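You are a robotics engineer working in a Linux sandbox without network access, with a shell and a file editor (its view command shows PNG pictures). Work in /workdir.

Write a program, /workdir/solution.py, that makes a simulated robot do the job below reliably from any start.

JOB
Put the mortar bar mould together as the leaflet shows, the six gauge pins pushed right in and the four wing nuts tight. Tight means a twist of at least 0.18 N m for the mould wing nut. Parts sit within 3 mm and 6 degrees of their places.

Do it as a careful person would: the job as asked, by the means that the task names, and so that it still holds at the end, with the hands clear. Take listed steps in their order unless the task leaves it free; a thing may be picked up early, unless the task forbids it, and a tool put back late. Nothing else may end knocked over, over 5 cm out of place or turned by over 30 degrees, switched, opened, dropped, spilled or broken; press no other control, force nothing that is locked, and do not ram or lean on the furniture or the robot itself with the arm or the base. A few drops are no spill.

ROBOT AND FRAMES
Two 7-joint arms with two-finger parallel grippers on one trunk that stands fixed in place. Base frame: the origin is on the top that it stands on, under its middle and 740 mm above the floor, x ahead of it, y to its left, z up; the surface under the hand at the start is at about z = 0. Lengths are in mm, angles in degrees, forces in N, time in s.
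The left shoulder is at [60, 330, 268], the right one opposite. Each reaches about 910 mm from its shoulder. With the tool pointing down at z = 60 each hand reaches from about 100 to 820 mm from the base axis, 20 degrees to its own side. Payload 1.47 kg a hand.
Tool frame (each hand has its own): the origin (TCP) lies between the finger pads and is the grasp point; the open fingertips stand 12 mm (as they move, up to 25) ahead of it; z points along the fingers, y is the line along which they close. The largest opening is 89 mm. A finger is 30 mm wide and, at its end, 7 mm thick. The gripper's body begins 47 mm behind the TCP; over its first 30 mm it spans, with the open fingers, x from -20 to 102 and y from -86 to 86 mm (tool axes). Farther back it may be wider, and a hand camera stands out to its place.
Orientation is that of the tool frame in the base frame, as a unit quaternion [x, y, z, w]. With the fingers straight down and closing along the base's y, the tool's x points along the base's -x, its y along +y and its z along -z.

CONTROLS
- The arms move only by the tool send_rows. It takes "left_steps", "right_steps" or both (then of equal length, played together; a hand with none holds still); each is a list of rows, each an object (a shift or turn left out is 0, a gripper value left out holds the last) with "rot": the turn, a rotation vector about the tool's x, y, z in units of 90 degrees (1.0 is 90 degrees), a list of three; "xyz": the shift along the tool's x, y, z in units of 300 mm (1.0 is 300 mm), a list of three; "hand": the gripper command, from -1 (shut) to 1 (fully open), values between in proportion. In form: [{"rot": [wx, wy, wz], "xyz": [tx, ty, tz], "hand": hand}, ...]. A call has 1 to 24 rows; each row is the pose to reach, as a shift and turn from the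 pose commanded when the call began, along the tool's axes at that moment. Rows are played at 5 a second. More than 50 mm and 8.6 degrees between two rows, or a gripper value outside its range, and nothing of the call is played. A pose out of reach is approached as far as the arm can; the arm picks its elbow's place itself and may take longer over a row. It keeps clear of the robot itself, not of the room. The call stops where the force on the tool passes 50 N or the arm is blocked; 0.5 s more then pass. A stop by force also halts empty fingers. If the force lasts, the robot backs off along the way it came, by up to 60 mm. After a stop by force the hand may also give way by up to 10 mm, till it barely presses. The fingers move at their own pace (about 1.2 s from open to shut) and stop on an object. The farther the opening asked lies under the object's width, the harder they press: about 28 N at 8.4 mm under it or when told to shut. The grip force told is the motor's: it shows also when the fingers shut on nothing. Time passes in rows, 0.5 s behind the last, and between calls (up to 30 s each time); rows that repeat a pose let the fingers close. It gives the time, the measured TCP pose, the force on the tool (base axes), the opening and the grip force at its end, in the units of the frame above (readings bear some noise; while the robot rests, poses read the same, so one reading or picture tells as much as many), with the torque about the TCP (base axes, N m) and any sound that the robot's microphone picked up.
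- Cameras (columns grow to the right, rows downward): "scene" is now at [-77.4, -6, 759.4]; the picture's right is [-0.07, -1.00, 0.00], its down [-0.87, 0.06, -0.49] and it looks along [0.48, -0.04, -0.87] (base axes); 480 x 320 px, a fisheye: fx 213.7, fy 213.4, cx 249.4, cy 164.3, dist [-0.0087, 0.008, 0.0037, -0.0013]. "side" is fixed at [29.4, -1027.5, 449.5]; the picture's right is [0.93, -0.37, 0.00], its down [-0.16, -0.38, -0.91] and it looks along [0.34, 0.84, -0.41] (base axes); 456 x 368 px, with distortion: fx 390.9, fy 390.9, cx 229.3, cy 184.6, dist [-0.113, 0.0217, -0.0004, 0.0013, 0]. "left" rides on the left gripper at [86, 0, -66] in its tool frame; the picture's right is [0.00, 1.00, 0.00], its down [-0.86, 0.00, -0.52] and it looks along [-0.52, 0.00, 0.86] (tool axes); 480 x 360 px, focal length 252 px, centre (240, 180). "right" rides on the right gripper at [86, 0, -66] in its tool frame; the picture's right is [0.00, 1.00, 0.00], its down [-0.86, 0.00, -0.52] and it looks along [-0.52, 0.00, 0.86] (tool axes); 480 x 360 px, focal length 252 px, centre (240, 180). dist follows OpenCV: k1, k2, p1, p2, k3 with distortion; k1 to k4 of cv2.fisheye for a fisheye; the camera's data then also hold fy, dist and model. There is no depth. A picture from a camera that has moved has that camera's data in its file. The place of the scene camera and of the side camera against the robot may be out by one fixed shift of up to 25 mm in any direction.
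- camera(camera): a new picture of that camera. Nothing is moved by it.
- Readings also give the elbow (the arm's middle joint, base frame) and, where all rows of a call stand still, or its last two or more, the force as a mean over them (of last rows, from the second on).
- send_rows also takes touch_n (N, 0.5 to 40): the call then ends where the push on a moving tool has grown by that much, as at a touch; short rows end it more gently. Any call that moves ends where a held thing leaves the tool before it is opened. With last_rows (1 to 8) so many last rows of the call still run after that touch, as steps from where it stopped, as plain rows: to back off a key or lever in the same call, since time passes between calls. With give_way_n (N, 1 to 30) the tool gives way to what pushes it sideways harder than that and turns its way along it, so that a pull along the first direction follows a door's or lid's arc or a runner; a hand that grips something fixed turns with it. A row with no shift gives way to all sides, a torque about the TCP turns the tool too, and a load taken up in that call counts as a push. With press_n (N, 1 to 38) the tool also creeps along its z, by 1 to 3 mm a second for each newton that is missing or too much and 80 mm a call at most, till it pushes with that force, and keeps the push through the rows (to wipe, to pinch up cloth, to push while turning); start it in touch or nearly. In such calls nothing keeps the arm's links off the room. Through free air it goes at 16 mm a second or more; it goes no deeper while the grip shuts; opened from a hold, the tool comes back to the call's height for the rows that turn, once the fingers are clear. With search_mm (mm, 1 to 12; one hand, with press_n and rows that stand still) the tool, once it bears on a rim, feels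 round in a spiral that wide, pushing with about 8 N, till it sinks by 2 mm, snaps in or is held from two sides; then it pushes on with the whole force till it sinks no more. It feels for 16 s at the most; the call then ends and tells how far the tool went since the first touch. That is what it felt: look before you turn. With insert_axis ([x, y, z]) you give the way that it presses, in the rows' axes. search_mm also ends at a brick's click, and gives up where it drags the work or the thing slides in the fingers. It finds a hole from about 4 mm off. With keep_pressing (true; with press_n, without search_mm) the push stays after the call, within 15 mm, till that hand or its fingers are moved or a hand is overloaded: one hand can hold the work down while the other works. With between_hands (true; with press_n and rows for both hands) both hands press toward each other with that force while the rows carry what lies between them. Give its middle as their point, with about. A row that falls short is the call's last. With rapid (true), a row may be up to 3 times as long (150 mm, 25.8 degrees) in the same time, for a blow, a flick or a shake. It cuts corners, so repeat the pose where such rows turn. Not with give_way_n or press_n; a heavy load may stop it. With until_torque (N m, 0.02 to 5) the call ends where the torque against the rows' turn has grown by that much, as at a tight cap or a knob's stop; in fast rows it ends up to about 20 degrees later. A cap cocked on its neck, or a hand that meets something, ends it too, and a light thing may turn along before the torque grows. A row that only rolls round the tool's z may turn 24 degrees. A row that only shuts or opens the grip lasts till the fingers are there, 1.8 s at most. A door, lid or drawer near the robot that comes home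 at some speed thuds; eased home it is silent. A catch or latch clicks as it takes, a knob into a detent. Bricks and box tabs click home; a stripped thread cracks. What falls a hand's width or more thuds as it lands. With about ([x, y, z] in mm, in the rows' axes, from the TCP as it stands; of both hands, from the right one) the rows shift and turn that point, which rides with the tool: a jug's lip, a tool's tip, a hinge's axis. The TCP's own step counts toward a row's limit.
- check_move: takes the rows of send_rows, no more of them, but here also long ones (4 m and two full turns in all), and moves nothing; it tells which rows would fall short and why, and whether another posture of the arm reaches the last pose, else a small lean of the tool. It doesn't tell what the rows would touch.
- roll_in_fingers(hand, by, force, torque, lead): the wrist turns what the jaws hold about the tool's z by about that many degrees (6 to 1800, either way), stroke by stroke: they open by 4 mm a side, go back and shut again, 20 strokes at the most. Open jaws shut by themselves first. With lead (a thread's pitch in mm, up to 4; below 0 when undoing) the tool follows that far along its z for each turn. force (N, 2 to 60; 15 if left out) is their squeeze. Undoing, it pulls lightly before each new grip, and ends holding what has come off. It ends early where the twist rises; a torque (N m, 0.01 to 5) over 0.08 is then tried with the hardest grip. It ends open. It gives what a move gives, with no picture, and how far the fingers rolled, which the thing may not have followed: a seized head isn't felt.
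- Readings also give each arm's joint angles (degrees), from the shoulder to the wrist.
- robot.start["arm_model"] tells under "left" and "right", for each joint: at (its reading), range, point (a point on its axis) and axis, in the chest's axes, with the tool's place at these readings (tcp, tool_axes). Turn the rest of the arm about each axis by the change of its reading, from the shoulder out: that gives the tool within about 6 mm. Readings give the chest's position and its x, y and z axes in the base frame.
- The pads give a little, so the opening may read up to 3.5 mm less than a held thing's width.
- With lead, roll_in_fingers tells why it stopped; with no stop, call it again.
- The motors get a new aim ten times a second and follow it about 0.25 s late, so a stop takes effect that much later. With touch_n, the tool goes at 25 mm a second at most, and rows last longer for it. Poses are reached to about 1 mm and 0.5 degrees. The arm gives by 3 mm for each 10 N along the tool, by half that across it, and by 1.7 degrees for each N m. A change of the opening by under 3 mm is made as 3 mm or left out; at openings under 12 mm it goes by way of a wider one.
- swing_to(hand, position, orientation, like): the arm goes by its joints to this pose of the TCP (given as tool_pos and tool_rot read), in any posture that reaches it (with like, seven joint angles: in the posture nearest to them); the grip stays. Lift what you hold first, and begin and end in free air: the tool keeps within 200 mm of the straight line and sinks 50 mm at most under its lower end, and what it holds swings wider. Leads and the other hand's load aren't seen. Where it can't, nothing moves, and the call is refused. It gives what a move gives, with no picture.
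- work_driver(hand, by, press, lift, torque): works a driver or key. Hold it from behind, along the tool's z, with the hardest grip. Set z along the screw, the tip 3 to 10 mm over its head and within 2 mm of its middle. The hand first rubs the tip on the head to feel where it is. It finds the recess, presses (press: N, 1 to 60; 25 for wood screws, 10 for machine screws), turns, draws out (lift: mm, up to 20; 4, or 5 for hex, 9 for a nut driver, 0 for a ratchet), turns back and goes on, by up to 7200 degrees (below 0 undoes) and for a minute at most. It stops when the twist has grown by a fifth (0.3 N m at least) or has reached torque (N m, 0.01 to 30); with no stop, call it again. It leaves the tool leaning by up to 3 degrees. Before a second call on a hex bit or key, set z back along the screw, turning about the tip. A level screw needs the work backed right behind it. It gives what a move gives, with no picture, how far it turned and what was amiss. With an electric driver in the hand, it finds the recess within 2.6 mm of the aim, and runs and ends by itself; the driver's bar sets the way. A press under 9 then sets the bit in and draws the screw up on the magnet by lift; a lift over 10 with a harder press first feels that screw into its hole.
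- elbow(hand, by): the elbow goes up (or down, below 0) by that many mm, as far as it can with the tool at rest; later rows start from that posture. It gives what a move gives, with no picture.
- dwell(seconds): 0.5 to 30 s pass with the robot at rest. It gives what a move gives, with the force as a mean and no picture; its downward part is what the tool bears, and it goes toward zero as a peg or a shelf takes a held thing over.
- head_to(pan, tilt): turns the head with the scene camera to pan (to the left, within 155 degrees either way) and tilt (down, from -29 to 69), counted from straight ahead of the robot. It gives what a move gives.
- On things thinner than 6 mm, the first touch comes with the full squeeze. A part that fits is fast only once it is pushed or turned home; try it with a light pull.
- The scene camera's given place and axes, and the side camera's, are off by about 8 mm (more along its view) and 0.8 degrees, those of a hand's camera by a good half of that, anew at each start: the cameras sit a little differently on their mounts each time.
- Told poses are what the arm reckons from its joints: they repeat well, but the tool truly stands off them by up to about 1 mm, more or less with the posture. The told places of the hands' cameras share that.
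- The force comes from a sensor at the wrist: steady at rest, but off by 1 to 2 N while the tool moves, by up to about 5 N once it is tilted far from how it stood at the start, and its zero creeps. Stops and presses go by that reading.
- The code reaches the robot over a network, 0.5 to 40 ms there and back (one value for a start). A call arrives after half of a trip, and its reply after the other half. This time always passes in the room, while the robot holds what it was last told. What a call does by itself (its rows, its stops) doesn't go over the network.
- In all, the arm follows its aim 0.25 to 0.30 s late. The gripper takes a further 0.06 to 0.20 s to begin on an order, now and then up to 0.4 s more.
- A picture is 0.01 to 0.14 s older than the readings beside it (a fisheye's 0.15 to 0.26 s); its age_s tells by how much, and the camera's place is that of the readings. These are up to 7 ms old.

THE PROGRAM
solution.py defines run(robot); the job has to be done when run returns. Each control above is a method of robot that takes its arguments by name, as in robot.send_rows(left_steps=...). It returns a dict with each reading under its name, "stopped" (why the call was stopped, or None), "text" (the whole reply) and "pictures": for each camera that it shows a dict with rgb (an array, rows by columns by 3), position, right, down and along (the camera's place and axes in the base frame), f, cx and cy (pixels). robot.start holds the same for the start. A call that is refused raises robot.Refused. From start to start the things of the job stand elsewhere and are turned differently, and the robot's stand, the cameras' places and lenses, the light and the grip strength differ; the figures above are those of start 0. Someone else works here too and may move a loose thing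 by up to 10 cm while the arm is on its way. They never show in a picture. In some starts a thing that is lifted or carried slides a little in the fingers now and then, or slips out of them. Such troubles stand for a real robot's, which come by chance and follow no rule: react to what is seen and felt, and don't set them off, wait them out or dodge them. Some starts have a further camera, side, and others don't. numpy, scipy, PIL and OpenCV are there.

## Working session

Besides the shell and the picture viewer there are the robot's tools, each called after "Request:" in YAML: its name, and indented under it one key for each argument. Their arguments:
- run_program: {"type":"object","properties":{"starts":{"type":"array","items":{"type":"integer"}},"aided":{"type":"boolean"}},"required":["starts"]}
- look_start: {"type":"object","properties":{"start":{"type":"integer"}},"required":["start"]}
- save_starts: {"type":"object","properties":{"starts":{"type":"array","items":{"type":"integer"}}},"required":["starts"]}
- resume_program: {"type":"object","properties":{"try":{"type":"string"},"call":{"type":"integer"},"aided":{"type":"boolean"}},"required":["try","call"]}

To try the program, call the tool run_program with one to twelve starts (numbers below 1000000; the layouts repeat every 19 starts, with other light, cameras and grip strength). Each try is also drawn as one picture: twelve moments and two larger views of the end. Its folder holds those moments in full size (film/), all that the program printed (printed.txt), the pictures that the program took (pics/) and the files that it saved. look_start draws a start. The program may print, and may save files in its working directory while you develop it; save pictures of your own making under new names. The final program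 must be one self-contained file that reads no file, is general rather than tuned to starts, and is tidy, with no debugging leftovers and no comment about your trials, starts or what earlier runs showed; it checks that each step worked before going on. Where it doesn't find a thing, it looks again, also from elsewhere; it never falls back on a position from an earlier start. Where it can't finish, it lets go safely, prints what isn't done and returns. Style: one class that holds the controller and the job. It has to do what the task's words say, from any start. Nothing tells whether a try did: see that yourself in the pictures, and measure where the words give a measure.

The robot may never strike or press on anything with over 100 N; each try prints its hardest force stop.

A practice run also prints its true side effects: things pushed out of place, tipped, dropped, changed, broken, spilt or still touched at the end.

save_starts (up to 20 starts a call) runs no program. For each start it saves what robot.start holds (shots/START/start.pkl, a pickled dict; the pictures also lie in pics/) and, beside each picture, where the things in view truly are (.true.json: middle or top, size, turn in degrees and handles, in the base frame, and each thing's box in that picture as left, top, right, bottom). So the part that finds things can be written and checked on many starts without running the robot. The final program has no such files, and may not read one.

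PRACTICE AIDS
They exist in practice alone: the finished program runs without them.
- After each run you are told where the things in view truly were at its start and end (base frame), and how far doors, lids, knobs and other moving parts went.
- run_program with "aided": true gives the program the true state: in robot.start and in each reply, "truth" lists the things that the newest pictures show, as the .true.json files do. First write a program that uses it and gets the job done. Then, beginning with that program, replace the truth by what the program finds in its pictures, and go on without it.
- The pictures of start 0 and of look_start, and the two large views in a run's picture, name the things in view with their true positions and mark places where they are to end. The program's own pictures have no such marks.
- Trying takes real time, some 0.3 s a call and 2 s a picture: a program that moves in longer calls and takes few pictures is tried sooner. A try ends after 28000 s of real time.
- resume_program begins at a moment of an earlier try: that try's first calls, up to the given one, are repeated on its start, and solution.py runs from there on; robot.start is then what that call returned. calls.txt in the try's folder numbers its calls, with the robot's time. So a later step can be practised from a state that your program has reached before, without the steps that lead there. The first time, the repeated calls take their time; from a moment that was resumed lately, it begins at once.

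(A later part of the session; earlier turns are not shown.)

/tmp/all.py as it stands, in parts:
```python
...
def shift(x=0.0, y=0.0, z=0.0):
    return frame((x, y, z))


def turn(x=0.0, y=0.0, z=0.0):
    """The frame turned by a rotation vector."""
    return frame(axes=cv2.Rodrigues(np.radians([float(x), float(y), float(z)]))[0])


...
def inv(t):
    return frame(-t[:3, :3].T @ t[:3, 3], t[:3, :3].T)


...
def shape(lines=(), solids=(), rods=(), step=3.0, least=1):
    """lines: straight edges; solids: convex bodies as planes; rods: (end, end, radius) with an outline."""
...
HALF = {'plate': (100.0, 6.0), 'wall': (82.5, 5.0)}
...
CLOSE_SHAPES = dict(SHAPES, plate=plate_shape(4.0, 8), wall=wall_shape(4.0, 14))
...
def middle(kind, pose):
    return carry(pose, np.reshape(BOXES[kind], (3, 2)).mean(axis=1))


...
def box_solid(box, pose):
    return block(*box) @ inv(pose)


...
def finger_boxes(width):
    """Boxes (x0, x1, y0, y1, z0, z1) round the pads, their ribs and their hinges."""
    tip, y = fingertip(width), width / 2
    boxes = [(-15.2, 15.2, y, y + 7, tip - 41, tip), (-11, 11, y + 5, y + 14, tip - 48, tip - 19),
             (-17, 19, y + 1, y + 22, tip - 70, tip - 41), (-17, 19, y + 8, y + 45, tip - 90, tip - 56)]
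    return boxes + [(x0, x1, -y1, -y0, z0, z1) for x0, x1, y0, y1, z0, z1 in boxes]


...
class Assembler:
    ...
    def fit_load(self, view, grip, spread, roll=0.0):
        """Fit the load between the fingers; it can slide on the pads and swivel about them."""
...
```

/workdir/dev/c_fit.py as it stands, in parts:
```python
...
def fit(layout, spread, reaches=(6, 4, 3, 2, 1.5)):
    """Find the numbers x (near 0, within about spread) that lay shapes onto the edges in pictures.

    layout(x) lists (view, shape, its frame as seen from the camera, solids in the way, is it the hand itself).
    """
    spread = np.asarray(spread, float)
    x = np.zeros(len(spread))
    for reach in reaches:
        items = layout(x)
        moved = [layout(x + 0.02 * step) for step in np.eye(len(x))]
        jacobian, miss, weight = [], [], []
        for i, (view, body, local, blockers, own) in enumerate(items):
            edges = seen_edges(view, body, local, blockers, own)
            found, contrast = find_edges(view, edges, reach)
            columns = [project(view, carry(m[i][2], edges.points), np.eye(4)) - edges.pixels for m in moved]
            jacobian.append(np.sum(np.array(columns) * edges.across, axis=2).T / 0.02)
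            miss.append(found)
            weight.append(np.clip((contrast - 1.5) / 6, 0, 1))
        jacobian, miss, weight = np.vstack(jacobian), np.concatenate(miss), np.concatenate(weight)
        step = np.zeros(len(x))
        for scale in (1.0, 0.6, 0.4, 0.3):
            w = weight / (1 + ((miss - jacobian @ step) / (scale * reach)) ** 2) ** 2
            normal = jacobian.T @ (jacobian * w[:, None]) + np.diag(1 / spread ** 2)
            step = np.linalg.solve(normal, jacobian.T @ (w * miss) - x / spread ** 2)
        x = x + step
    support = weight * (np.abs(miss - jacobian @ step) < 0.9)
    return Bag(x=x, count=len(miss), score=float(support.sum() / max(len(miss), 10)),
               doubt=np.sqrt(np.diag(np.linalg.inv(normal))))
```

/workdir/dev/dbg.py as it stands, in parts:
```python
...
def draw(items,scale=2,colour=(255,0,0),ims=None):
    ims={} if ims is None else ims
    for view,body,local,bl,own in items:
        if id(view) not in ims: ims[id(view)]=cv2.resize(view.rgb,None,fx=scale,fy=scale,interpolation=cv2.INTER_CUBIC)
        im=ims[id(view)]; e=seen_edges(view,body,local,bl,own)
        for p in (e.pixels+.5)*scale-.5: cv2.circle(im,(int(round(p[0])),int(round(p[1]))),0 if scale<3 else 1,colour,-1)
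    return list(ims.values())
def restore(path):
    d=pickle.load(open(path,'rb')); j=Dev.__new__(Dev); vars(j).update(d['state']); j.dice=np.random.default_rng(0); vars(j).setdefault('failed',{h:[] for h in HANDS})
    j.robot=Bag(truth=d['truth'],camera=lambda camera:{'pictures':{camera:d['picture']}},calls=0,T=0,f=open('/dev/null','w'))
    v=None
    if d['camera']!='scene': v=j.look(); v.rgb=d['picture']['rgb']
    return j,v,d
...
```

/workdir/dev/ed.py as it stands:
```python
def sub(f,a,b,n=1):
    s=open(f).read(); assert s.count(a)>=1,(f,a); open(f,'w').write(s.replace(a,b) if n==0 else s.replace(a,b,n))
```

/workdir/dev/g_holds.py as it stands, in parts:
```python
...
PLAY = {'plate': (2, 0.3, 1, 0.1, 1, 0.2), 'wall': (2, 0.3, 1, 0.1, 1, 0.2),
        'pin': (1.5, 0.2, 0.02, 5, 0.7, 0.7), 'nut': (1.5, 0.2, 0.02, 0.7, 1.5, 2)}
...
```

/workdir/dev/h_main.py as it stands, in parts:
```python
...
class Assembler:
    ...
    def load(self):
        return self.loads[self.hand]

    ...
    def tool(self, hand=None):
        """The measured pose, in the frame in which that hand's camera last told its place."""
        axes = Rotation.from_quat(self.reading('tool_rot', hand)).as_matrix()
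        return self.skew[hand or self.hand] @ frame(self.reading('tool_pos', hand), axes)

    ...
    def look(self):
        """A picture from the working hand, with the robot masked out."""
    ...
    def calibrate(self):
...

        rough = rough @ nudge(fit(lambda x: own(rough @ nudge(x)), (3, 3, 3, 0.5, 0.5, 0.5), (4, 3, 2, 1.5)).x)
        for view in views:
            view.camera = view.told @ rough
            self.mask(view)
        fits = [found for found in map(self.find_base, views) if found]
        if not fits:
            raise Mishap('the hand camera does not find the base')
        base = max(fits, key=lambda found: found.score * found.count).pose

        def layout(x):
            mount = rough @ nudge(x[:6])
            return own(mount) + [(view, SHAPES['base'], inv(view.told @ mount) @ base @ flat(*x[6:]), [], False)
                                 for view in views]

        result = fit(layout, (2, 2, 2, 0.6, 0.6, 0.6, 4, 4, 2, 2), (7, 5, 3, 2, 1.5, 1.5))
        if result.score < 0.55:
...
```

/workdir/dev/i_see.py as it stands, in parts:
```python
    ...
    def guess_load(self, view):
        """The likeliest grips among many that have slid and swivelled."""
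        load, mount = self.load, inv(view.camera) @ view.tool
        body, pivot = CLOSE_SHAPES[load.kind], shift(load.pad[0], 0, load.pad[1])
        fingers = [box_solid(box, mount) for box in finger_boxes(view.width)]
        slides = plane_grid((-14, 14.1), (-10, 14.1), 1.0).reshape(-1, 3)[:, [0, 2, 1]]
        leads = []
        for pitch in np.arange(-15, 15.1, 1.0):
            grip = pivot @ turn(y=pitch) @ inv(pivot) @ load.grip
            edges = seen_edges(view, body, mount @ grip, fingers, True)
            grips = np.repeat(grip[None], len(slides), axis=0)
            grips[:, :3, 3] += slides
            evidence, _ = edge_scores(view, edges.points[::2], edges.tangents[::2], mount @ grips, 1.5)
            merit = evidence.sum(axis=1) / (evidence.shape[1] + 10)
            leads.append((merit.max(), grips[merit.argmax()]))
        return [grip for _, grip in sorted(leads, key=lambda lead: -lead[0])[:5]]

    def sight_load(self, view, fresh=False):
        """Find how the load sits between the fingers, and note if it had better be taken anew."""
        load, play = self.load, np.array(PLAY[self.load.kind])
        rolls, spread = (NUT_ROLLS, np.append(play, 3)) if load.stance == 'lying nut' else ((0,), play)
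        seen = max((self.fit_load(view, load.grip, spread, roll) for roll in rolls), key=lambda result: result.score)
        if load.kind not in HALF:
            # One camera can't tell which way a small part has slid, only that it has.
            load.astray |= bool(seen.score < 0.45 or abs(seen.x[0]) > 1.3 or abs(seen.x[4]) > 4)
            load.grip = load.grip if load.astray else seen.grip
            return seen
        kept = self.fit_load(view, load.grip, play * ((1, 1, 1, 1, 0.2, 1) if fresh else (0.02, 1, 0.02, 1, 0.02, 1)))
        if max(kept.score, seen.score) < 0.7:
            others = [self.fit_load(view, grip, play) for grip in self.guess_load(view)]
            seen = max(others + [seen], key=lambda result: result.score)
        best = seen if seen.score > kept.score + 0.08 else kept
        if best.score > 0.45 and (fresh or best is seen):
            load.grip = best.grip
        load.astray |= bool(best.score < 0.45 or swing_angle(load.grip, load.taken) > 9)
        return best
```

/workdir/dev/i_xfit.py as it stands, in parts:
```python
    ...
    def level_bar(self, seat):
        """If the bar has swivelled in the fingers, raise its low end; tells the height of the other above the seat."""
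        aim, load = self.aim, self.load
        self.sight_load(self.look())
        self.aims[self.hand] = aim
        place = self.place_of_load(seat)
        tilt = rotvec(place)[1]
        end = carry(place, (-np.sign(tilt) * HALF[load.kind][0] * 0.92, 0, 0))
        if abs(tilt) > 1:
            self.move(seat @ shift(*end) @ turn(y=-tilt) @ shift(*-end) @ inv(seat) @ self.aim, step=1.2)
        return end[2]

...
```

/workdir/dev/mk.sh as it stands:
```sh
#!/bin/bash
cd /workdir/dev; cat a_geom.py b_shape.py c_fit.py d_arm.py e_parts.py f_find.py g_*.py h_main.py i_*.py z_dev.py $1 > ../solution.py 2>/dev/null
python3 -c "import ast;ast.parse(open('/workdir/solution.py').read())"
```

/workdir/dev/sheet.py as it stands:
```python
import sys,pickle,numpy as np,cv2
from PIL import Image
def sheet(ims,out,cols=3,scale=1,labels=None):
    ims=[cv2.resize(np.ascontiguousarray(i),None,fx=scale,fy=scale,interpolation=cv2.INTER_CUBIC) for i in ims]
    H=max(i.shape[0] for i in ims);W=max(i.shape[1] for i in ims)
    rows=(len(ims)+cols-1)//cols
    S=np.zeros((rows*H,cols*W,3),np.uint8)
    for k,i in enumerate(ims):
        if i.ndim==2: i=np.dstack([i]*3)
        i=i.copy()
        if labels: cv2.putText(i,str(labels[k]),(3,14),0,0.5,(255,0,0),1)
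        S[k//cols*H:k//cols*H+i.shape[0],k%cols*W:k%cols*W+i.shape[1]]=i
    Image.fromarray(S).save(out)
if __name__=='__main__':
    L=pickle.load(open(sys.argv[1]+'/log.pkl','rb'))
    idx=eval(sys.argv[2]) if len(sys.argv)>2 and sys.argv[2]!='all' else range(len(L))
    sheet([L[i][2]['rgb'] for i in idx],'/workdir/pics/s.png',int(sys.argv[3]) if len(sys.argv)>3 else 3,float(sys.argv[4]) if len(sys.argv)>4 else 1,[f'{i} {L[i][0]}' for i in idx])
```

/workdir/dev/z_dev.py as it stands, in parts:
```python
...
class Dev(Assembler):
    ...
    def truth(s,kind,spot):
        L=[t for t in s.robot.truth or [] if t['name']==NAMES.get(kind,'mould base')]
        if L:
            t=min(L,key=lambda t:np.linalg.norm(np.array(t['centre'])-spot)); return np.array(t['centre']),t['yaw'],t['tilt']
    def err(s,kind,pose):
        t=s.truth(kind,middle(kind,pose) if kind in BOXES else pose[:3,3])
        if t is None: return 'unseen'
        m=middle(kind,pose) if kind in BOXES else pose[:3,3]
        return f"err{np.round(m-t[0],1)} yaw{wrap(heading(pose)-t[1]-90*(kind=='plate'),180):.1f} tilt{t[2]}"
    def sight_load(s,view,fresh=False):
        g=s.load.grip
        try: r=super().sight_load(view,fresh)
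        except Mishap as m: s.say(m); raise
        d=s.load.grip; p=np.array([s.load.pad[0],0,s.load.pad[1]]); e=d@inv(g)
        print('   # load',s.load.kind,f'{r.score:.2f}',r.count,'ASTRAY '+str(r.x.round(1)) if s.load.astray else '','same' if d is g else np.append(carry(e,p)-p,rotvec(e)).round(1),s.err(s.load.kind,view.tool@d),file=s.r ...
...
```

```bash
cd /workdir/dev && for s in 0 1 2 3; do echo "== $s"; grep -E "# (load (wall|plate)|height|MISHAP|PICK (left|right) (wall|plate)|STEP fit_next \('(wall|plate)|ASIDE)|^[0-9]+ camera" ../runs/027_start$s/trace.txt | awk '/camera/{v=$4;next} /load/{l=$0; sub(/.*# load /,"",l); sub(/wall |plate /,"",l); if(l~/same/){sub(/.*err/,"same err",l)}; printf "%s %s;", v,l; next} /height/{printf " H%s\n",$3; next} {sub(/ *# /,""); print substr($0,1,70)}' | sed -E 's/ +/ /g; s/-0\. /0 /g; s/ 0\. / 0 /g' | grep -v "pin\|nut" | awk '/PICK/{buf=$0"\n"; bad=0; next} {buf=buf $0 "\n"} /MISHAP/{bad=1} /STEP/{if(bad) printf "%s", buf; buf=""; bad=0}' | cut -c1-230; done | head -120
```

```text
== 0
== 1
PICK right wall [ 755. -198. 20.] -12 36 True 1.9
v054 0.84 112 [-0.1 0.4 0.2 0 0.1 0.2] err[ 1.4 0.1 -1.1] yaw-0.1 tilt0;v055 same err[0 0.2 0.1] yaw-0.6 tilt0;v056 same err[ 0.4 0.4 -0.6] yaw-0.1 tilt0; H32.5
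v057 0.72 72 [11.3 -0.1 -2.2 0 -1.8 -0.2] err[ 0.3 -10.9 -0.1] yaw0.4 tilt0; H23.3
v058 0.85 72 [ 0.4 0.2 -1.4 0 0.9 0 ] err[ 0.1 -11.6 0.6] yaw0.2 tilt2; H15.0
v059 same err[ 0.1 -11.8 0.7] yaw-0.1 tilt2; H4.8
v060 0.85 71 [-1.5 0.1 -0.1 0 -1.3 -0.1] err[ 0.5 -9.7 1.1] yaw-0.1 tilt0; H2.1
v061 same err[ 0.5 -9.8 1.1] yaw-0.2 tilt0; H2.4
v062 0.86 72 [ 0.6 0 0 0 0.2 -0.1] err[ 0.3 -10.4 0.8] yaw-0.2 tilt0; H2.0
v063 same err[ 0.5 -10.3 0.9] yaw-0.3 tilt0; H2.2
v064 0.76 81 [-0.8 0.2 -0.8 0 -0.8 -0.1] err[ 0.6 -9.9 1.5] yaw-0.0 tilt0; H4.1
v065 0.81 74 [ 0.7 -0.1 0.3 0 -0.5 0 ] err[ 0.6 -9.9 1.4] yaw-0.1 tilt0; H2.7
v066 same err[ 0.4 -9.9 1.2] yaw-0.1 tilt0; H2.1
v067 same err[ 0.4 -10.1 1.4] yaw-0.2 tilt0; H2.4
v068 same err[ 0.5 -10.1 1.3] yaw-0.3 tilt0; H2.5
v069 0.84 74 [-0.3 -0.1 0.3 0 0.1 0 ] err[ 0.6 -9.9 1. ] yaw-0.3 tilt0; H2.1
MISHAP Mishap('the wall did not go in') ['advance', 'fit_next', 'deliv
v070 0.77 75 [-0.3 0 -0.3 0 -0.3 0 ] err[-0.3 -9.6 1. ] yaw0.7 tilt1;v071 0.93 66 ASTRAY [ 0.4 -0.2 -1. 0 -0.8 0.2] [-8.7 -0.3 1.9 0 -5.8 0.2] err[0.9 1. 0.1] yaw-0.4 tilt6; H41.3
MISHAP Mishap('the wall did not go in') ['advance', 'fit_next', 'deliv
ASIDE wall True 3
v072 same err[ 0.4 -1.2 -0.3] yaw-0.0 tilt1;STEP fit_next ('wall',) False 516.6
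PICK right wall [870. -54. 20.] 45 36 True 6.0
v084 0.89 55 [-0.2 0.2 0 0 0. 0 ] err[-1.1 -0.4 -0.5] yaw-0.4 tilt0;MISHAP Mishap('swing refused: it found no way there; nothing moved') [
MISHAP Mishap('swing refused: it found no way there; nothing moved') [
MISHAP Mishap('swing refused: it found no way there; nothing moved') [
MISHAP Mishap('swing refused: it found no way there; nothing moved') [
ASIDE wall False 5
v085 same err[ 1.4 -1.9 -0.3] yaw0.0 tilt0;STEP fit_next ('wall',) False 615.4
== 2
PICK left wall [585. 199. 20.] -12 36 True 1.1
v038 0.74 111 [-0.8 -0.1 0.1 0 0 -0.1] err[-2.1 -1.1 -0.5] yaw-0.3 tilt0;v039 same err[-1.9 -1.2 -0.5] yaw0.4 tilt0;v040 0.85 105 [-0.4 0.1 1.3 0 -0.3 -0.1] err[-2.2 -1.6 -1. ] yaw0.2 tilt0; H32.7
v041 same err[-2.4 -1.4 -1.5] yaw0.5 tilt0; H21.1
v042 same err[-2.3 -1.7 -0.9] yaw0.3 tilt0; H10.7
v043 0.86 61 [12.9 -0.1 -5.2 0 -0.3 -0.1] err[11.2 1. 1.7] yaw0.4 tilt0; H2.7
v044 0.84 61 [-0.2 0.1 0 0. -0.4 0.1] err[11.2 1.2 1.5] yaw0.5 tilt0; H2.9
v045 0.87 61 [-0.5 0 -0.2 0 -0.1 -0.1] err[10.7 1.7 1.9] yaw-0.2 tilt0; H3.4
v046 0.85 61 [ 0.3 -0.1 0.3 0 0.2 0 ] err[10.2 1.6 1. ] yaw-0.2 tilt0; H2.3
v047 0.85 61 [-0.4 0.1 -0.2 0 -0.2 0.1] err[10.5 1.7 1.3] yaw-0.1 tilt0; H2.9
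v048 0.88 61 [ 0.1 0 0.2 0 0.3 0 ] err[10.2 1.1 1.1] yaw-0.3 tilt0; H2.5
v049 same err[10.6 0.9 1.1] yaw0.7 tilt0; H2.4
v050 same err[10.2 1.1 1.1] yaw0.3 tilt0; H2.4
v051 same err[10.6 1.2 1.4] yaw0.6 tilt0; H2.7
v052 0.88 59 [-0.5 0 -0.1 0 -0.1 -0.1] err[9.8 1.2 1.5] yaw0.5 tilt0; H3.1
v053 0.87 61 [ 0.2 -0.1 0.2 0 0.2 0 ] err[10.5 1.1 1. ] yaw0.3 tilt0; H2.3
MISHAP Mishap('the wall did not go in') ['advance', 'fit_next', 'deliv
v054 same err[10.3 1.4 1.6] yaw0.1 tilt1;v055 0.86 63 [-11.2 0.2 2.2 0 -5.5 0.1] err[-2.4 -1.9 0.6] yaw0.3 tilt5; H42.0
MISHAP Mishap('the wall did not go in') ['advance', 'fit_next', 'deliv
v056 0.84 66 [ 0.8 -0.1 0.1 0 1.3 0.2] err[-1.1 -0.8 0.1] yaw0.1 tilt0;v057 0.96 62 [-0.5 0 -0.4 0 -0.9 0 ] err[-1.6 -1.7 0.9] yaw0.1 tilt1; H34.6
v058 0.88 60 [-0.8 0.1 -0.8 0 -1.6 -0.1] err[-2.5 -1.2 1.1] yaw0.2 tilt1; H27.0
v059 0.82 61 [0.4 0.1 0.1 0 1.2 0 ] err[-2.8 -1.4 1.4] yaw0.0 tilt2; H17.7
v060 0.81 62 [ 0.2 0 0.1 0 0.1 0 ] err[-2.2 -1.5 1.6] yaw0.4 tilt0; H7.1
v061 same err[-2.1 -0.9 1.1] yaw0.3 tilt0; H1.8
STEP fit_next ('wall',) True 421.4
== 3
PICK left wall [ 227. -365. 20.] -12 36 True 0.7
v046 0.81 117 [-0.4 -0.1 0.5 0 0 -0.2] err[-0.1 -0.1 -0.6] yaw0.4 tilt0;v047 same err[-0.1 0.7 -0.3] yaw-0.4 tilt0;v048 0.75 121 [-0.3 0.2 -0.2 0 0.4 0 ] err[-0.6 0.4 -0.2] yaw0.2 tilt0; H33.5
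v049 0.71 53 ASTRAY [-0.4 0 0.1 0 -1.8 0 ] [ -9.2 0 -6.1 0 -16.8 0 ] err[-10.5 1.8 8.2] yaw-0.2 tilt1; H53.2
MISHAP Mishap('the wall did not go in') ['advance', 'fit_next', 'deliv
ASIDE wall True 2
v050 0.86 117 ASTRAY [ 0.4 -0.3 0 0 1.5 0 ] [10.5 -0.3 3.7 0 16.5 0 ] err[-1.4 0.4 -1.3] yaw-0.0 tilt16;STEP fit_next ('wall',) False 340.2
PICK left wall [ 240. -200. 20.] -12 36 True 0.4
v053 0.86 119 [-1.6 -0.3 0.6 0 0.1 -0.2] err[-0.6 0.9 -0.4] yaw0.0 tilt0;v054 same err[-0.5 0.1 -0.5] yaw0.4 tilt0;v055 0.74 118 [-1.1 -0.1 1.1 0 -0.2 0.1] err[-1.3 1. -1.9] yaw0.0 tilt0; H31.9
v056 0.70 63 [10.1 0 -8.8 0 -8.7 0.1] err[ 8.7 -0.9 5.8] yaw-0.4 tilt0; H40.2
MISHAP Mishap('the wall did not go in') ['advance', 'fit_next', 'deliv
v057 0.84 116 [-7.7 -0.1 8.5 0 9.1 -0.1] err[-0.1 0.1 0.3] yaw0.0 tilt9;v058 0.75 117 [-2. 0.2 2.7 0 -0.7 0.2] err[-3. 0.8 -1.4] yaw0.1 tilt1; H31.4
v059 same err[-2.6 1. -1.5] yaw0.1 tilt1; H20.9
v060 0.65 120 [ 0.8 0 -1.5 0 0.8 -0.3] err[-1.3 0.5 -0.2] yaw0.0 tilt1; H11.6
v061 same err[-2. 0.5 -0.6] yaw0.2 tilt0; H1.2
v062 0.73 120 [-0.3 0 0.3 0 0.2 0 ] err[-2.2 0.7 -0.8] yaw-0.0 tilt0; H-0.1
STEP fit_next ('wall',) True 430.3
```

```bash
cd /workdir/dev && cat > w2.py <<'E'
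"python3 w2.py run:n ... : load overlay, cropped: before (cyan) and after (red)"
from dbg import *
ims=[]
for a in sys.argv[1:]:
    run,n=a.split(':'); j,v,d=restore(f'/workdir/runs/{run}/v{int(n):03d}.pkl'); C=inv(v.camera); g=j.load.grip
    play=np.array(PLAY['wall']); k=j.fit_load(v,g,play*(0.02,1,0.02,1,0.02,1))
    r=j.sight_load(v,'pick_up' in d['where'][-1:]); print(a,'kept',round(k.score,2),k.count,'best',round(r.score,2),r.count,j.err(j.load.kind,v.tool@j.load.grip))
    fingers=[box_solid(box,C@v.tool) for box in finger_boxes(v.width)]
    I={}; draw([(v,CLOSE_SHAPES[j.load.kind],C@v.tool@g,fingers,True)],4,(0,255,255),I)
    if j.load.grip is not g: draw([(v,CLOSE_SHAPES[j.load.kind],C@v.tool@j.load.grip,fingers,True)],4,(255,0,0),I)
    ims.append(I[id(v)][170*4:360*4,195*4:290*4])
sheet(ims,'/workdir/pics/s.png',min(len(ims),4),1)
E
python3 w2.py 027_start1:57 027_start2:43 027_start3:49 027_start3:56
```

```text
027_start1:57 kept 0.54 113 best 0.72 72 err[  0.3 -10.9  -0.1] yaw0.4 tilt0
027_start2:43 kept 0.66 108 best 0.86 61 err[11.2  1.   1.7] yaw0.4 tilt0
027_start3:49 kept 0.57 119 best 0.71 53 err[-10.5   1.8   8.2] yaw-0.2 tilt1
027_start3:56 kept 0.57 115 best 0.7 63 err[ 8.7 -0.9  5.8] yaw-0.4 tilt0
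```

View /workdir/pics/s.png

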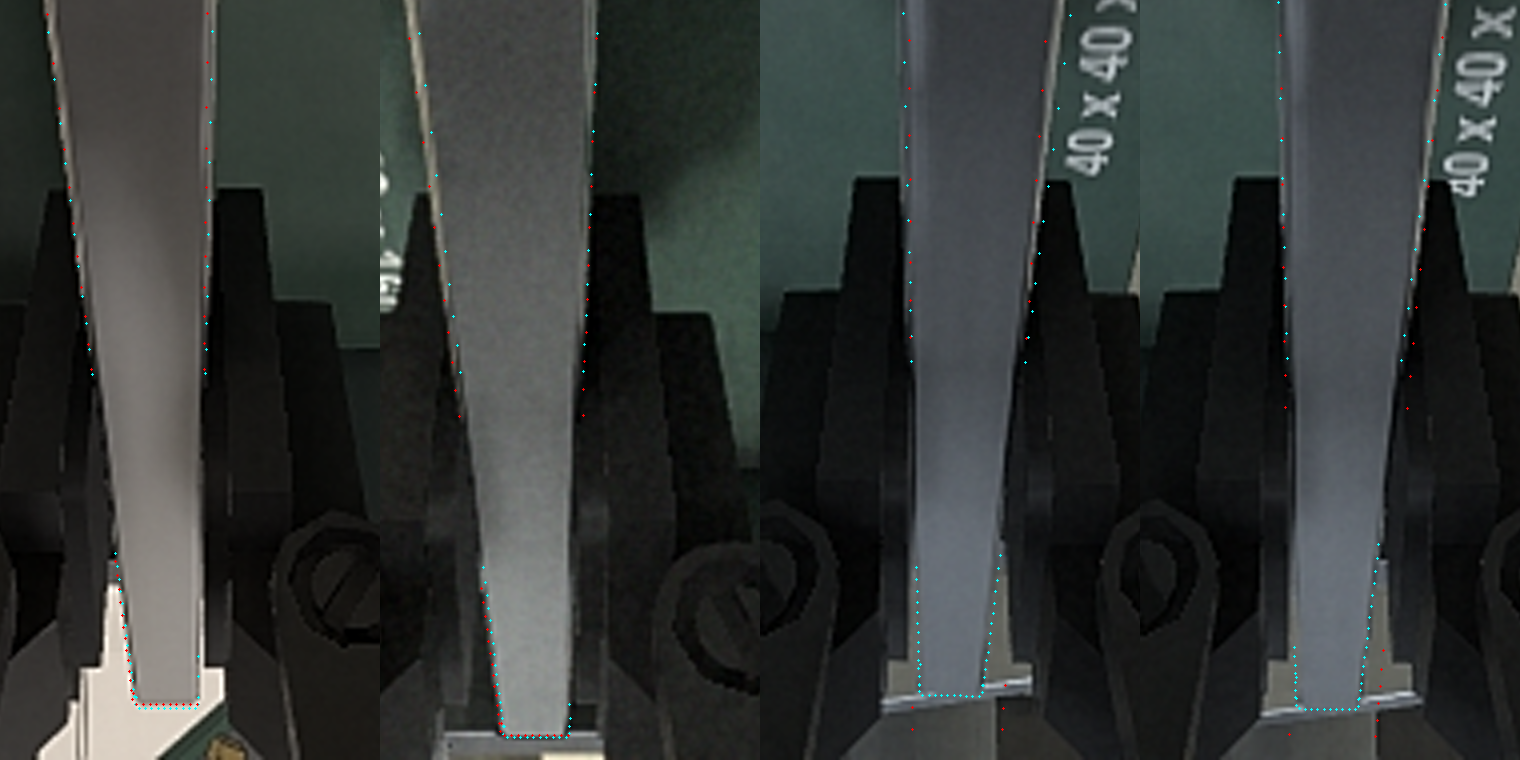

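```bash
cd /workdir/dev && python3 - <<'E'
from ed import sub
sub('c_fit.py','''    support = weight * (np.abs(miss - jacobian @ step) < 0.9)
    return Bag(x=x, count=len(miss), score=float(support.sum() / max(len(miss), 10)),
               doubt=np.sqrt(np.diag(np.linalg.inv(normal))))''','''    support = float(np.sum(weight * (np.abs(miss - jacobian @ step) < 0.9)))
    return Bag(x=x, count=len(miss), support=support, score=support / max(len(miss), 10))''')
sub('h_main.py','found.score * found.count','found.support')
sub('i_see.py','merit = evidence.sum(axis=1) / (evidence.shape[1] + 10)','merit = evidence.sum(axis=1) / np.sqrt(evidence.shape[1] + 10)')
sub('i_see.py','''            seen = max(others + [seen], key=lambda result: result.score)
        best = seen if seen.score > kept.score + 0.08 else kept
''','''            seen = max(others + [seen], key=lambda result: result.support)
        best = seen if seen.support > kept.support + 0.08 * kept.count else kept
''')
E
grep -n "doubt" *.py | head; cat > t12.py <<'E'
"replay in-hand fits of bars in sequence, with the new rule"
from dbg import *
for run in sys.argv[1:]:
    g=None; line=''
    for p in sorted(glob.glob(f'/workdir/runs/{run}/v*.pkl')):
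        d=pickle.load(open(p,'rb')); L=d['state']['loads'].get(d['camera'])
        if not L or L.kind not in HALF: continue
        j,v,d=restore(p); fresh=d['where'][-1]=='pick_up'
        if fresh: print(line); line=p[-8:-4]+L.kind[0]
        else: j.load.grip=g
        j.load.astray=False; g0=j.load.grip; r=j.sight_load(v,fresh); g=j.load.grip
        t=j.truth(L.kind,middle(L.kind,v.tool@g)); 
        if t is None: line+=' ?'; continue
        e=(v.tool@g)[:3,:3].T@(middle(L.kind,v.tool@g)-t[0]); line+=f" {'*' if g is not g0 else ''}{'A' if j.load.astray else ''}{e[0]:.0f},{e[2]:.1f}({r.score*10:.0f})"
    print(line)
E
(python3 t12.py 027_start0 027_start1 > /tmp/a.txt &  python3 t12.py 027_start2 027_start3 > /tmp/b.txt; wait); cat /tmp/a.txt /tmp/b.txt | cut -c1-260
```

```text
m3.py:43:        r=fit(lambda y:[(F[i][0],fing(F[i][1],x[13:]),inv(NOM@nudge(y+[7,-5,1,0,0,0])),[],True) for i in sub],np.array([5,5,5,.5,.5,.5])*4); print(sub,r.x+[7,-5,1,0,0,0],r.doubt*.25,r.score)

v020p *1,-0.7(8) 1,-0.2(8) *1,-0.0(8) 1,0.2(8) 1,0.4(7) 1,0.6(7) 1,0.9(7) 0,0.3(7)
v030p *2,0.9(9) 1,0.1(8) 0,0.9(7) *-0,0.2(8) -0,0.8(7) 0,0.6(7) 0,0.9(7) 1,0.8(7)
v040w *2,-0.1(7) 1,-0.5(7) 2,0.2(6) 2,0.4(5) 2,-0.1(6) *2,0.7(7) 2,0.7(6)
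v049w *-2,-0.9(6) *-2,-0.9(8) *-3,-1.2(8) -2,-0.7(7) -3,-1.3(5) *-4,-2.9(6) *-13,-1.2(5) *-12,-2.7(6)
v059w *1,-0.5(6) 2,-0.7(6) *3,-1.0(8) 3,-0.7(6) 3,-0.7(6) *4,-2.9(6) *2,-1.3(6) *-0,0.2(6)
v069w *1,-0.3(7) *1,0.9(8) *3,-1.1(7) *2,0.4(6) *-0,1.2(6) 0,1.2(5) *4,-2.4(6)

v025p *1,0.5(8) -0,-0.1(8) -0,-0.4(8) 0,0.6(8) 0,0.3(8) 0,0.7(8) 0,0.4(8) 0,0.3(8)
v035p *0,0.5(9) -0,-0.0(8) *0,0.2(8) 0,-0.1(9) -0,-0.1(9) -0,-0.2(8) 0,-0.1(8) -0,0.1(8)
v045w *-1,0.1(8) *0,0.7(9) *-1,0.8(7) *-1,0.8(7) -0,0.8(6) -0,1.0(6) *-0,-0.3(7)
v054w *1,-1.1(8) 0,0.1(8) 0,-0.6(8) *0,0.2(7) 0,-0.9(7) 0,-0.7(6) *14,-1.3(7) 14,-1.3(7) *14,-1.6(8) 15,-1.5(8) 14,-1.6(6) *14,-1.0(7) 14,-1.2(7) 14,-1.1(7) 14,-1.1(7) 14,-1.2(7) 14,-1.5(7) *7,-4.3(7) 6,-4.6(5)
v075w *1,-1.2(8) 1,-1.4(8) 1,-1.0(8) *5,-0.7(7) *20,-3.7(7) 20,-4.1(6) *24,-5.3(6)
v084w *1,-0.5(9) 2,-0.3(9)
v088w *1,-0.0(9) 1,-0.1(9) 1,0.1(7) 1,-0.1(7) 1,-0.4(6) *1,0.6(6) *18,0.1(7)

v018p *-1,0.5(9) -0,-0.1(9) -0,0.3(9) *0,-0.3(9) -0,-0.6(9) -0,0.5(9) 0,0.2(9) -0,0.1(8)
v028p *0,0.1(9) 0,-1.0(9) 0,-0.4(8) 1,-0.1(8) -0,-0.3(8) *-0,-0.6(9) -0,0.1(9) -1,-0.4(9)
v038w *-2,-0.5(7) -2,-0.5(9) *-2,-1.0(8) -3,-1.5(8) -3,-0.9(7) -2,-0.7(7) -2,-0.9(6) *-1,0.6(7) *-17,-1.3(7) *-16,-1.3(7) -17,-1.3(6) -16,-1.4(7) -17,-1.4(6) -16,-1.1(6) *-17,-0.6(7) -16,-0.9(6) *-2,0.3(8) *-12,-3.9(6) -11,-4.1(6) -11,-3.7(6) -11,-4.5(5) -12,-
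v064w *1,0.5(8) *1,-0.5(8) *1,0.2(9) 2,0.4(7) *3,-2.2(8) 3,-2.8(7) *16,-0.8(8) *15,-1.3(7)
v074w *-0,-1.0(9) -1,-0.4(9) -1,-1.0(9) -1,-1.2(7) -1,-0.8(6) *-15,-0.9(7) *-19,-2.2(8)
v083w *0,-1.0(9) 1,-0.1(9) 1,-0.6(8) 1,0.1(7) 1,-0.9(7) *16,-0.9(7) *22,-5.4(7)

v017p *-1,-0.3(9) -1,0.1(8) -1,-0.5(9) -1,-0.2(9) -1,-0.0(8) -1,-0.2(9) -1,-0.2(8) -1,-0.3(8)
v027p *-0,-0.7(8) -1,-0.1(9) -0,0.7(9) -1,0.5(9) -1,-0.2(9) -1,-0.1(9) -1,-0.4(9) -1,0.1(9)
v037w *1,-0.9(7) 1,-0.9(8) 1,0.0(8) 1,-0.1(7) 1,-0.6(6) *17,-0.2(7) 17,-0.6(7)
v046w *-0,-0.6(8) -0,-0.3(8) *-1,-0.2(7) -1,-0.2(6) -2,-0.4(8)
v053w *-1,-0.4(9) -1,-0.5(9) *-1,-1.9(7) *-5,-0.6(7) *-0,-0.0(8) *-3,-1.4(7) -3,-1.6(6) *-9,-0.6(7) -10,-1.0(6) -9,-0.8(6)
v065w *1,0.0(8) 1,-0.8(8) 2,-0.4(7) *2,-0.2(7) *9,-1.0(7) *20,-2.0(7) 20,-2.3(6)
v074w *0,-0.0(8) *1,-0.1(9) *1,-1.6(9) 1,-1.0(7) 1,-1.6(6) 1,-0.7(6) 1,-1.0(6)
```

```bash
cd /workdir/dev && python3 - <<'E'
from ed import sub
sub('i_see.py','''    def sight_load(self, view, fresh=False):''','''    def sight_swivel(self, view):
        """A bar that is being worked down may catch with one end, and swivel about the pads."""
        load, spread = self.load, (0.04, 0.3, 0.04, 0.1, 0.5, 0.2)
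        pivot = shift(load.pad[0], 0, load.pad[1])
        kept = self.fit_load(view, load.grip, np.multiply(spread, (1, 1, 1, 1, 0.04, 1)))
        fits = [self.fit_load(view, pivot @ turn(y=angle) @ inv(pivot) @ load.grip, spread) for angle in range(-8, 9, 2)]
        seen = max(fits, key=lambda found: found.support)
        if seen.support > kept.support + 0.06 * kept.count:
            load.grip = seen.grip
        return seen if load.grip is seen.grip else kept

    def sight_load(self, view, fresh=False):''')
sub('i_xfit.py','''        self.sight_load(self.look())
        self.aims[self.hand] = aim''','''        self.sight_swivel(self.look())
        self.aims[self.hand] = aim''')
E
cat > t12.py <<'E'
"replay in-hand fits of bars in sequence, with the new rule"
from dbg import *
for run in sys.argv[1:]:
    g=None; line=''
    for p in sorted(glob.glob(f'/workdir/runs/{run}/v*.pkl')):
        d=pickle.load(open(p,'rb')); L=d['state']['loads'].get(d['camera'])
        if not L or L.kind not in HALF: continue
        j,v,d=restore(p); fresh=d['where'][-1]=='pick_up'
        if fresh or g is None: print(line); line=p[-8:-4]+L.kind[0]
        else: j.load.grip=g
        j.load.astray=False; g0=j.load.grip; vars(j.load).setdefault('taken',g0); lev='level_bar' in d['where']; r=j.sight_swivel(v) if lev else j.sight_load(v,fresh); g=j.load.grip
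        t=j.truth(L.kind,middle(L.kind,v.tool@g)); 
        if t is None: line+=' ?'; continue
        P=v.tool@g; e=P[:3,:3].T@(middle(L.kind,P)-t[0]); line+=f" {'' if lev else 'F'}{'*' if g is not g0 else ''}{'A' if j.load.astray else ''}{e[0]:.0f},{e[2]:.0f},{np.degrees(np.arcsin(P[2,0])):.1f}/{t[2]}"
    print(line)
E
(python3 t12.py 027_start0 027_start1 > /tmp/a.txt &  python3 t12.py 027_start2 027_start3 > /tmp/b.txt; wait); cat /tmp/a.txt /tmp/b.txt | cut -c1-300
```

```text
v020p F*1,-1,0.1/0 F1,-0,-0.1/0 *1,-0,0.0/0 1,0,0.2/0 1,0,0.2/0 1,1,0.2/0 1,1,0.2/0 1,0,0.2/0
v030p F*2,1,0.1/0 F1,0,-0.0/0 *-0,1,-0.3/1 -0,1,-0.2/0 -0,1,-0.2/0 -0,1,-0.3/0 0,1,-0.2/0 0,1,-0.3/0
v040w F*2,-0,0.0/0 F1,-0,-0.1/0 2,0,0.0/0 *2,0,0.4/0 2,-0,0.3/0 2,0,0.4/0 *1,0,0.2/0
v049w F*-2,-1,-0.2/0 F*-2,-1,0.3/0 -2,-1,0.0/0 -1,-0,0.0/0 -2,-1,-0.2/0 -2,-0,-0.1/0 *-2,-0,-1.0/0 *-3,-0,-1.3/0
v059w F*1,-1,-0.1/0 F2,-1,0.0/0 2,0,0.1/0 2,0,0.1/0 *2,0,-0.1/0 1,0,-0.3/0 *2,-0,1.3/0 *2,-0,2.3/0
v069w F*1,-0,-0.0/0 F*1,1,-0.5/0 *1,1,-0.4/0 1,1,-0.5/0 *1,1,-0.7/0 1,1,-0.7/0 0,1,-0.7/0

v025p F*1,0,0.1/0 F-0,-0,-0.1/0 -0,-0,0.4/0 0,1,0.1/0 0,0,0.5/0 0,1,0.1/0 0,0,0.3/0 0,0,0.1/0
v035p F*0,0,-0.2/0 F-0,-0,-0.1/0 *0,0,-0.4/1 0,-0,-0.5/1 0,-0,-0.3/0 0,-0,-0.2/0 0,-0,-0.3/0 *0,0,-0.0/0
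v045w F*-1,0,-0.1/0 F*0,1,0.8/0 *0,0,0.3/1 -0,1,0.3/0 0,1,0.4/0 0,1,0.6/0 0,1,0.3/0
v054w F*1,-1,-0.1/0 F0,0,0.0/0 0,-1,0.0/0 *0,0,-0.5/0 0,-1,-2.5/2 0,-1,-2.2/2 *1,-1,-0.2/0 1,-0,-0.0/0 1,-1,0.1/0 1,-1,0.2/0 *1,-1,-0.2/0 *1,-1,0.1/0 1,-1,-0.2/0 1,-1,-0.1/0 1,-1,-0.0/0 1,-1,-0.0/0 F*-0,-0,-1.1/1 1,0,-1.2/6 F*A2,-4,3.4/1
v075w F*1,-1,0.1/0 F1,-1,-0.1/0 1,-1,0.2/0 1,-1,-0.1/0 *0,-1,-0.2/1 1,-1,1.1/2 *1,-1,-0.8/0
v084w F*1,-0,0.1/0 F2,-0,-0.2/0
v088w F*1,-0,-0.2/0 F1,-0,-0.2/0 1,0,0.3/1 *1,-0,-0.0/0 1,-0,-0.2/0 1,0,-0.3/0 2,-0,-0.2/0

v018p F*-1,1,-0.1/0 F-0,-0,0.0/0 -0,0,-0.1/0 *-0,-0,-0.3/0 -1,-0,-0.4/0 -0,1,-0.6/1 -0,0,-0.4/0 -1,0,-0.3/0
v028p F*0,0,-0.3/0 F0,-1,-0.2/0 0,-0,0.2/0 1,-0,0.4/1 -0,-0,0.2/0 *-0,-1,-0.2/1 -0,0,-0.1/1 -1,-0,0.1/0
v038w F*-2,-1,-0.0/0 F-2,-1,-0.1/0 -2,0,0.0/0 -2,-0,0.1/0 *-2,0,0.5/0 -2,0,0.6/0 -2,0,0.6/0 *-1,0,0.1/0 -2,-0,0.1/0 -2,-0,0.1/0 -2,-0,0.0/0 -2,-0,0.0/0 -2,-0,0.0/0 -2,0,0.0/0 -2,0,-0.1/0 -1,-0,-0.0/0 F-2,0,0.6/1 -3,0,0.1/5 F*-3,-5,5.4/0 *-3,-5,1.8/1 *-4,-6,-2.4/1 *-4,-5,4.0/2 -4,-5,2.5/0 -3,-5,2.3/0
v064w F*1,0,0.3/0 F*1,-0,-0.5/0 0,-0,0.1/1 1,0,-1.4/1 1,0,-1.3/1 1,-0,-1.4/1 0,0,-0.7/0 *1,-0,-0.6/0
v074w F*-0,-1,0.1/0 F-1,-0,0.2/0 -1,-1,-0.0/1 *-1,-1,-0.2/0 -1,-1,-0.1/0 -1,-1,-0.2/0 *-1,-1,0.3/0
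v083w F*0,-1,-0.2/0 F1,-0,-0.2/0 1,-1,-0.4/0 1,0,-0.3/0 1,-1,-0.2/0 1,0,-0.4/0 *1,-0,-0.6/0

v017p F*-1,-0,0.2/0 F-1,0,-0.1/0 -1,-0,0.3/0 -1,-0,0.2/0 -1,-0,0.1/0 -1,-0,0.1/0 -1,-0,0.1/0 -1,-0,0.4/0
v027p F*-0,-1,0.1/0 F-1,-0,-0.2/0 -0,1,0.5/0 -1,1,0.2/0 -1,-0,0.3/0 -1,-0,0.3/0 -1,-0,0.3/0 -1,0,0.2/0
v037w F*1,-1,-0.2/0 F1,-1,-0.3/0 1,0,0.3/0 1,-0,0.0/0 1,-1,0.1/0 1,-0,0.2/0 1,-1,0.3/0
v046w F*-0,-1,0.0/0 F-0,-0,0.0/0 -0,-0,-0.3/0 *-1,-0,0.6/1 F*-1,-1,16.5/16
v053w F*-1,-0,0.1/0 F-1,-1,-0.1/0 *-0,-1,0.1/0 -1,-1,0.2/0 F-0,-0,9.0/9 -1,0,-0.6/1 -0,-0,0.5/1 *0,-0,1.6/1 *-1,-0,-0.3/0 *-1,-0,0.3/0
v065w F*1,0,-0.2/0 F1,-1,-0.0/0 2,-0,0.1/1 *1,-0,-0.3/0 0,-0,-0.3/0 1,-0,-0.3/0 *1,-0,-0.1/0
v074w F*0,-0,0.0/0 F*1,-0,-0.4/0 -0,-0,-0.1/0 0,0,0.1/0 -0,-1,-0.1/0 *-0,0,-0.3/0 -0,0,-0.2/0
```

```bash
cd /workdir/dev && cat > t13.py <<'E'
from dbg import *
ims=[]
for run,n,m in (('027_start1',71,55),('027_start2',55,39),('027_start0',66,60),('027_start0',56,50)):
    g=restore(f'/workdir/runs/{run}/v{m:03d}.pkl')[0].load.grip
    j,v,d=restore(f'/workdir/runs/{run}/v{n:03d}.pkl'); L=j.load; pivot=shift(L.pad[0],0,L.pad[1]); out=[]
    for a in range(-8,9,2):
        r=j.fit_load(v,pivot@turn(y=a)@inv(pivot)@g,(0.04,0.3,0.04,0.1,0.5,0.2)); out.append(f'{a+r.x[4]:.1f}:{r.support:.0f}/{r.count}')
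    print(run,n,L.pitch,j.err('wall',v.tool@g),*out)
    C=inv(v.camera); fingers=[box_solid(box,C@v.tool) for box in finger_boxes(v.width)]
    I={}; draw([(v,CLOSE_SHAPES['wall'],C@v.tool@g,fingers,True)],3,(0,255,255),I)
    draw([(v,CLOSE_SHAPES['wall'],C@v.tool@pivot@turn(y=-5.5)@inv(pivot)@g,fingers,True)],3,(255,0,0),I)
    ims.append(I[id(v)][:,180*3:300*3])
sheet(ims,'/workdir/pics/s.png',4,1)
E
python3 t13.py
```

```text
027_start1 71 -12 err[ 0.8  1.9 -0.5] yaw-0.6 tilt6 -8.3:54/71 -6.5:52/74 -3.9:56/88 -2.2:57/108 -0.1:63/123 1.9:53/123 3.9:44/115 6.0:33/100 8.0:32/96
027_start2 55 -12 err[-2.5 -1.7  0.3] yaw-0.1 tilt5 -8.1:45/61 -5.6:46/63 -4.3:50/68 -2.3:45/80 -0.2:55/110 1.6:60/118 3.7:40/105 6.0:31/93 8.2:24/91
027_start0 66 -12 err[-0.9  2.   0.1] yaw-0.0 tilt0 -7.8:22/89 -3.7:52/110 -3.6:54/110 -2.3:50/115 -1.5:54/116 1.8:35/121 3.5:34/115 6.1:31/107 7.9:31/105
027_start0 56 -12 err[-0.   2.5 -0.3] yaw0.4 tilt0 -7.8:39/85 -6.5:53/96 -5.4:62/101 -2.3:48/114 -0.2:38/122 1.7:40/123 3.8:35/118 5.8:31/111 8.0:32/105
```

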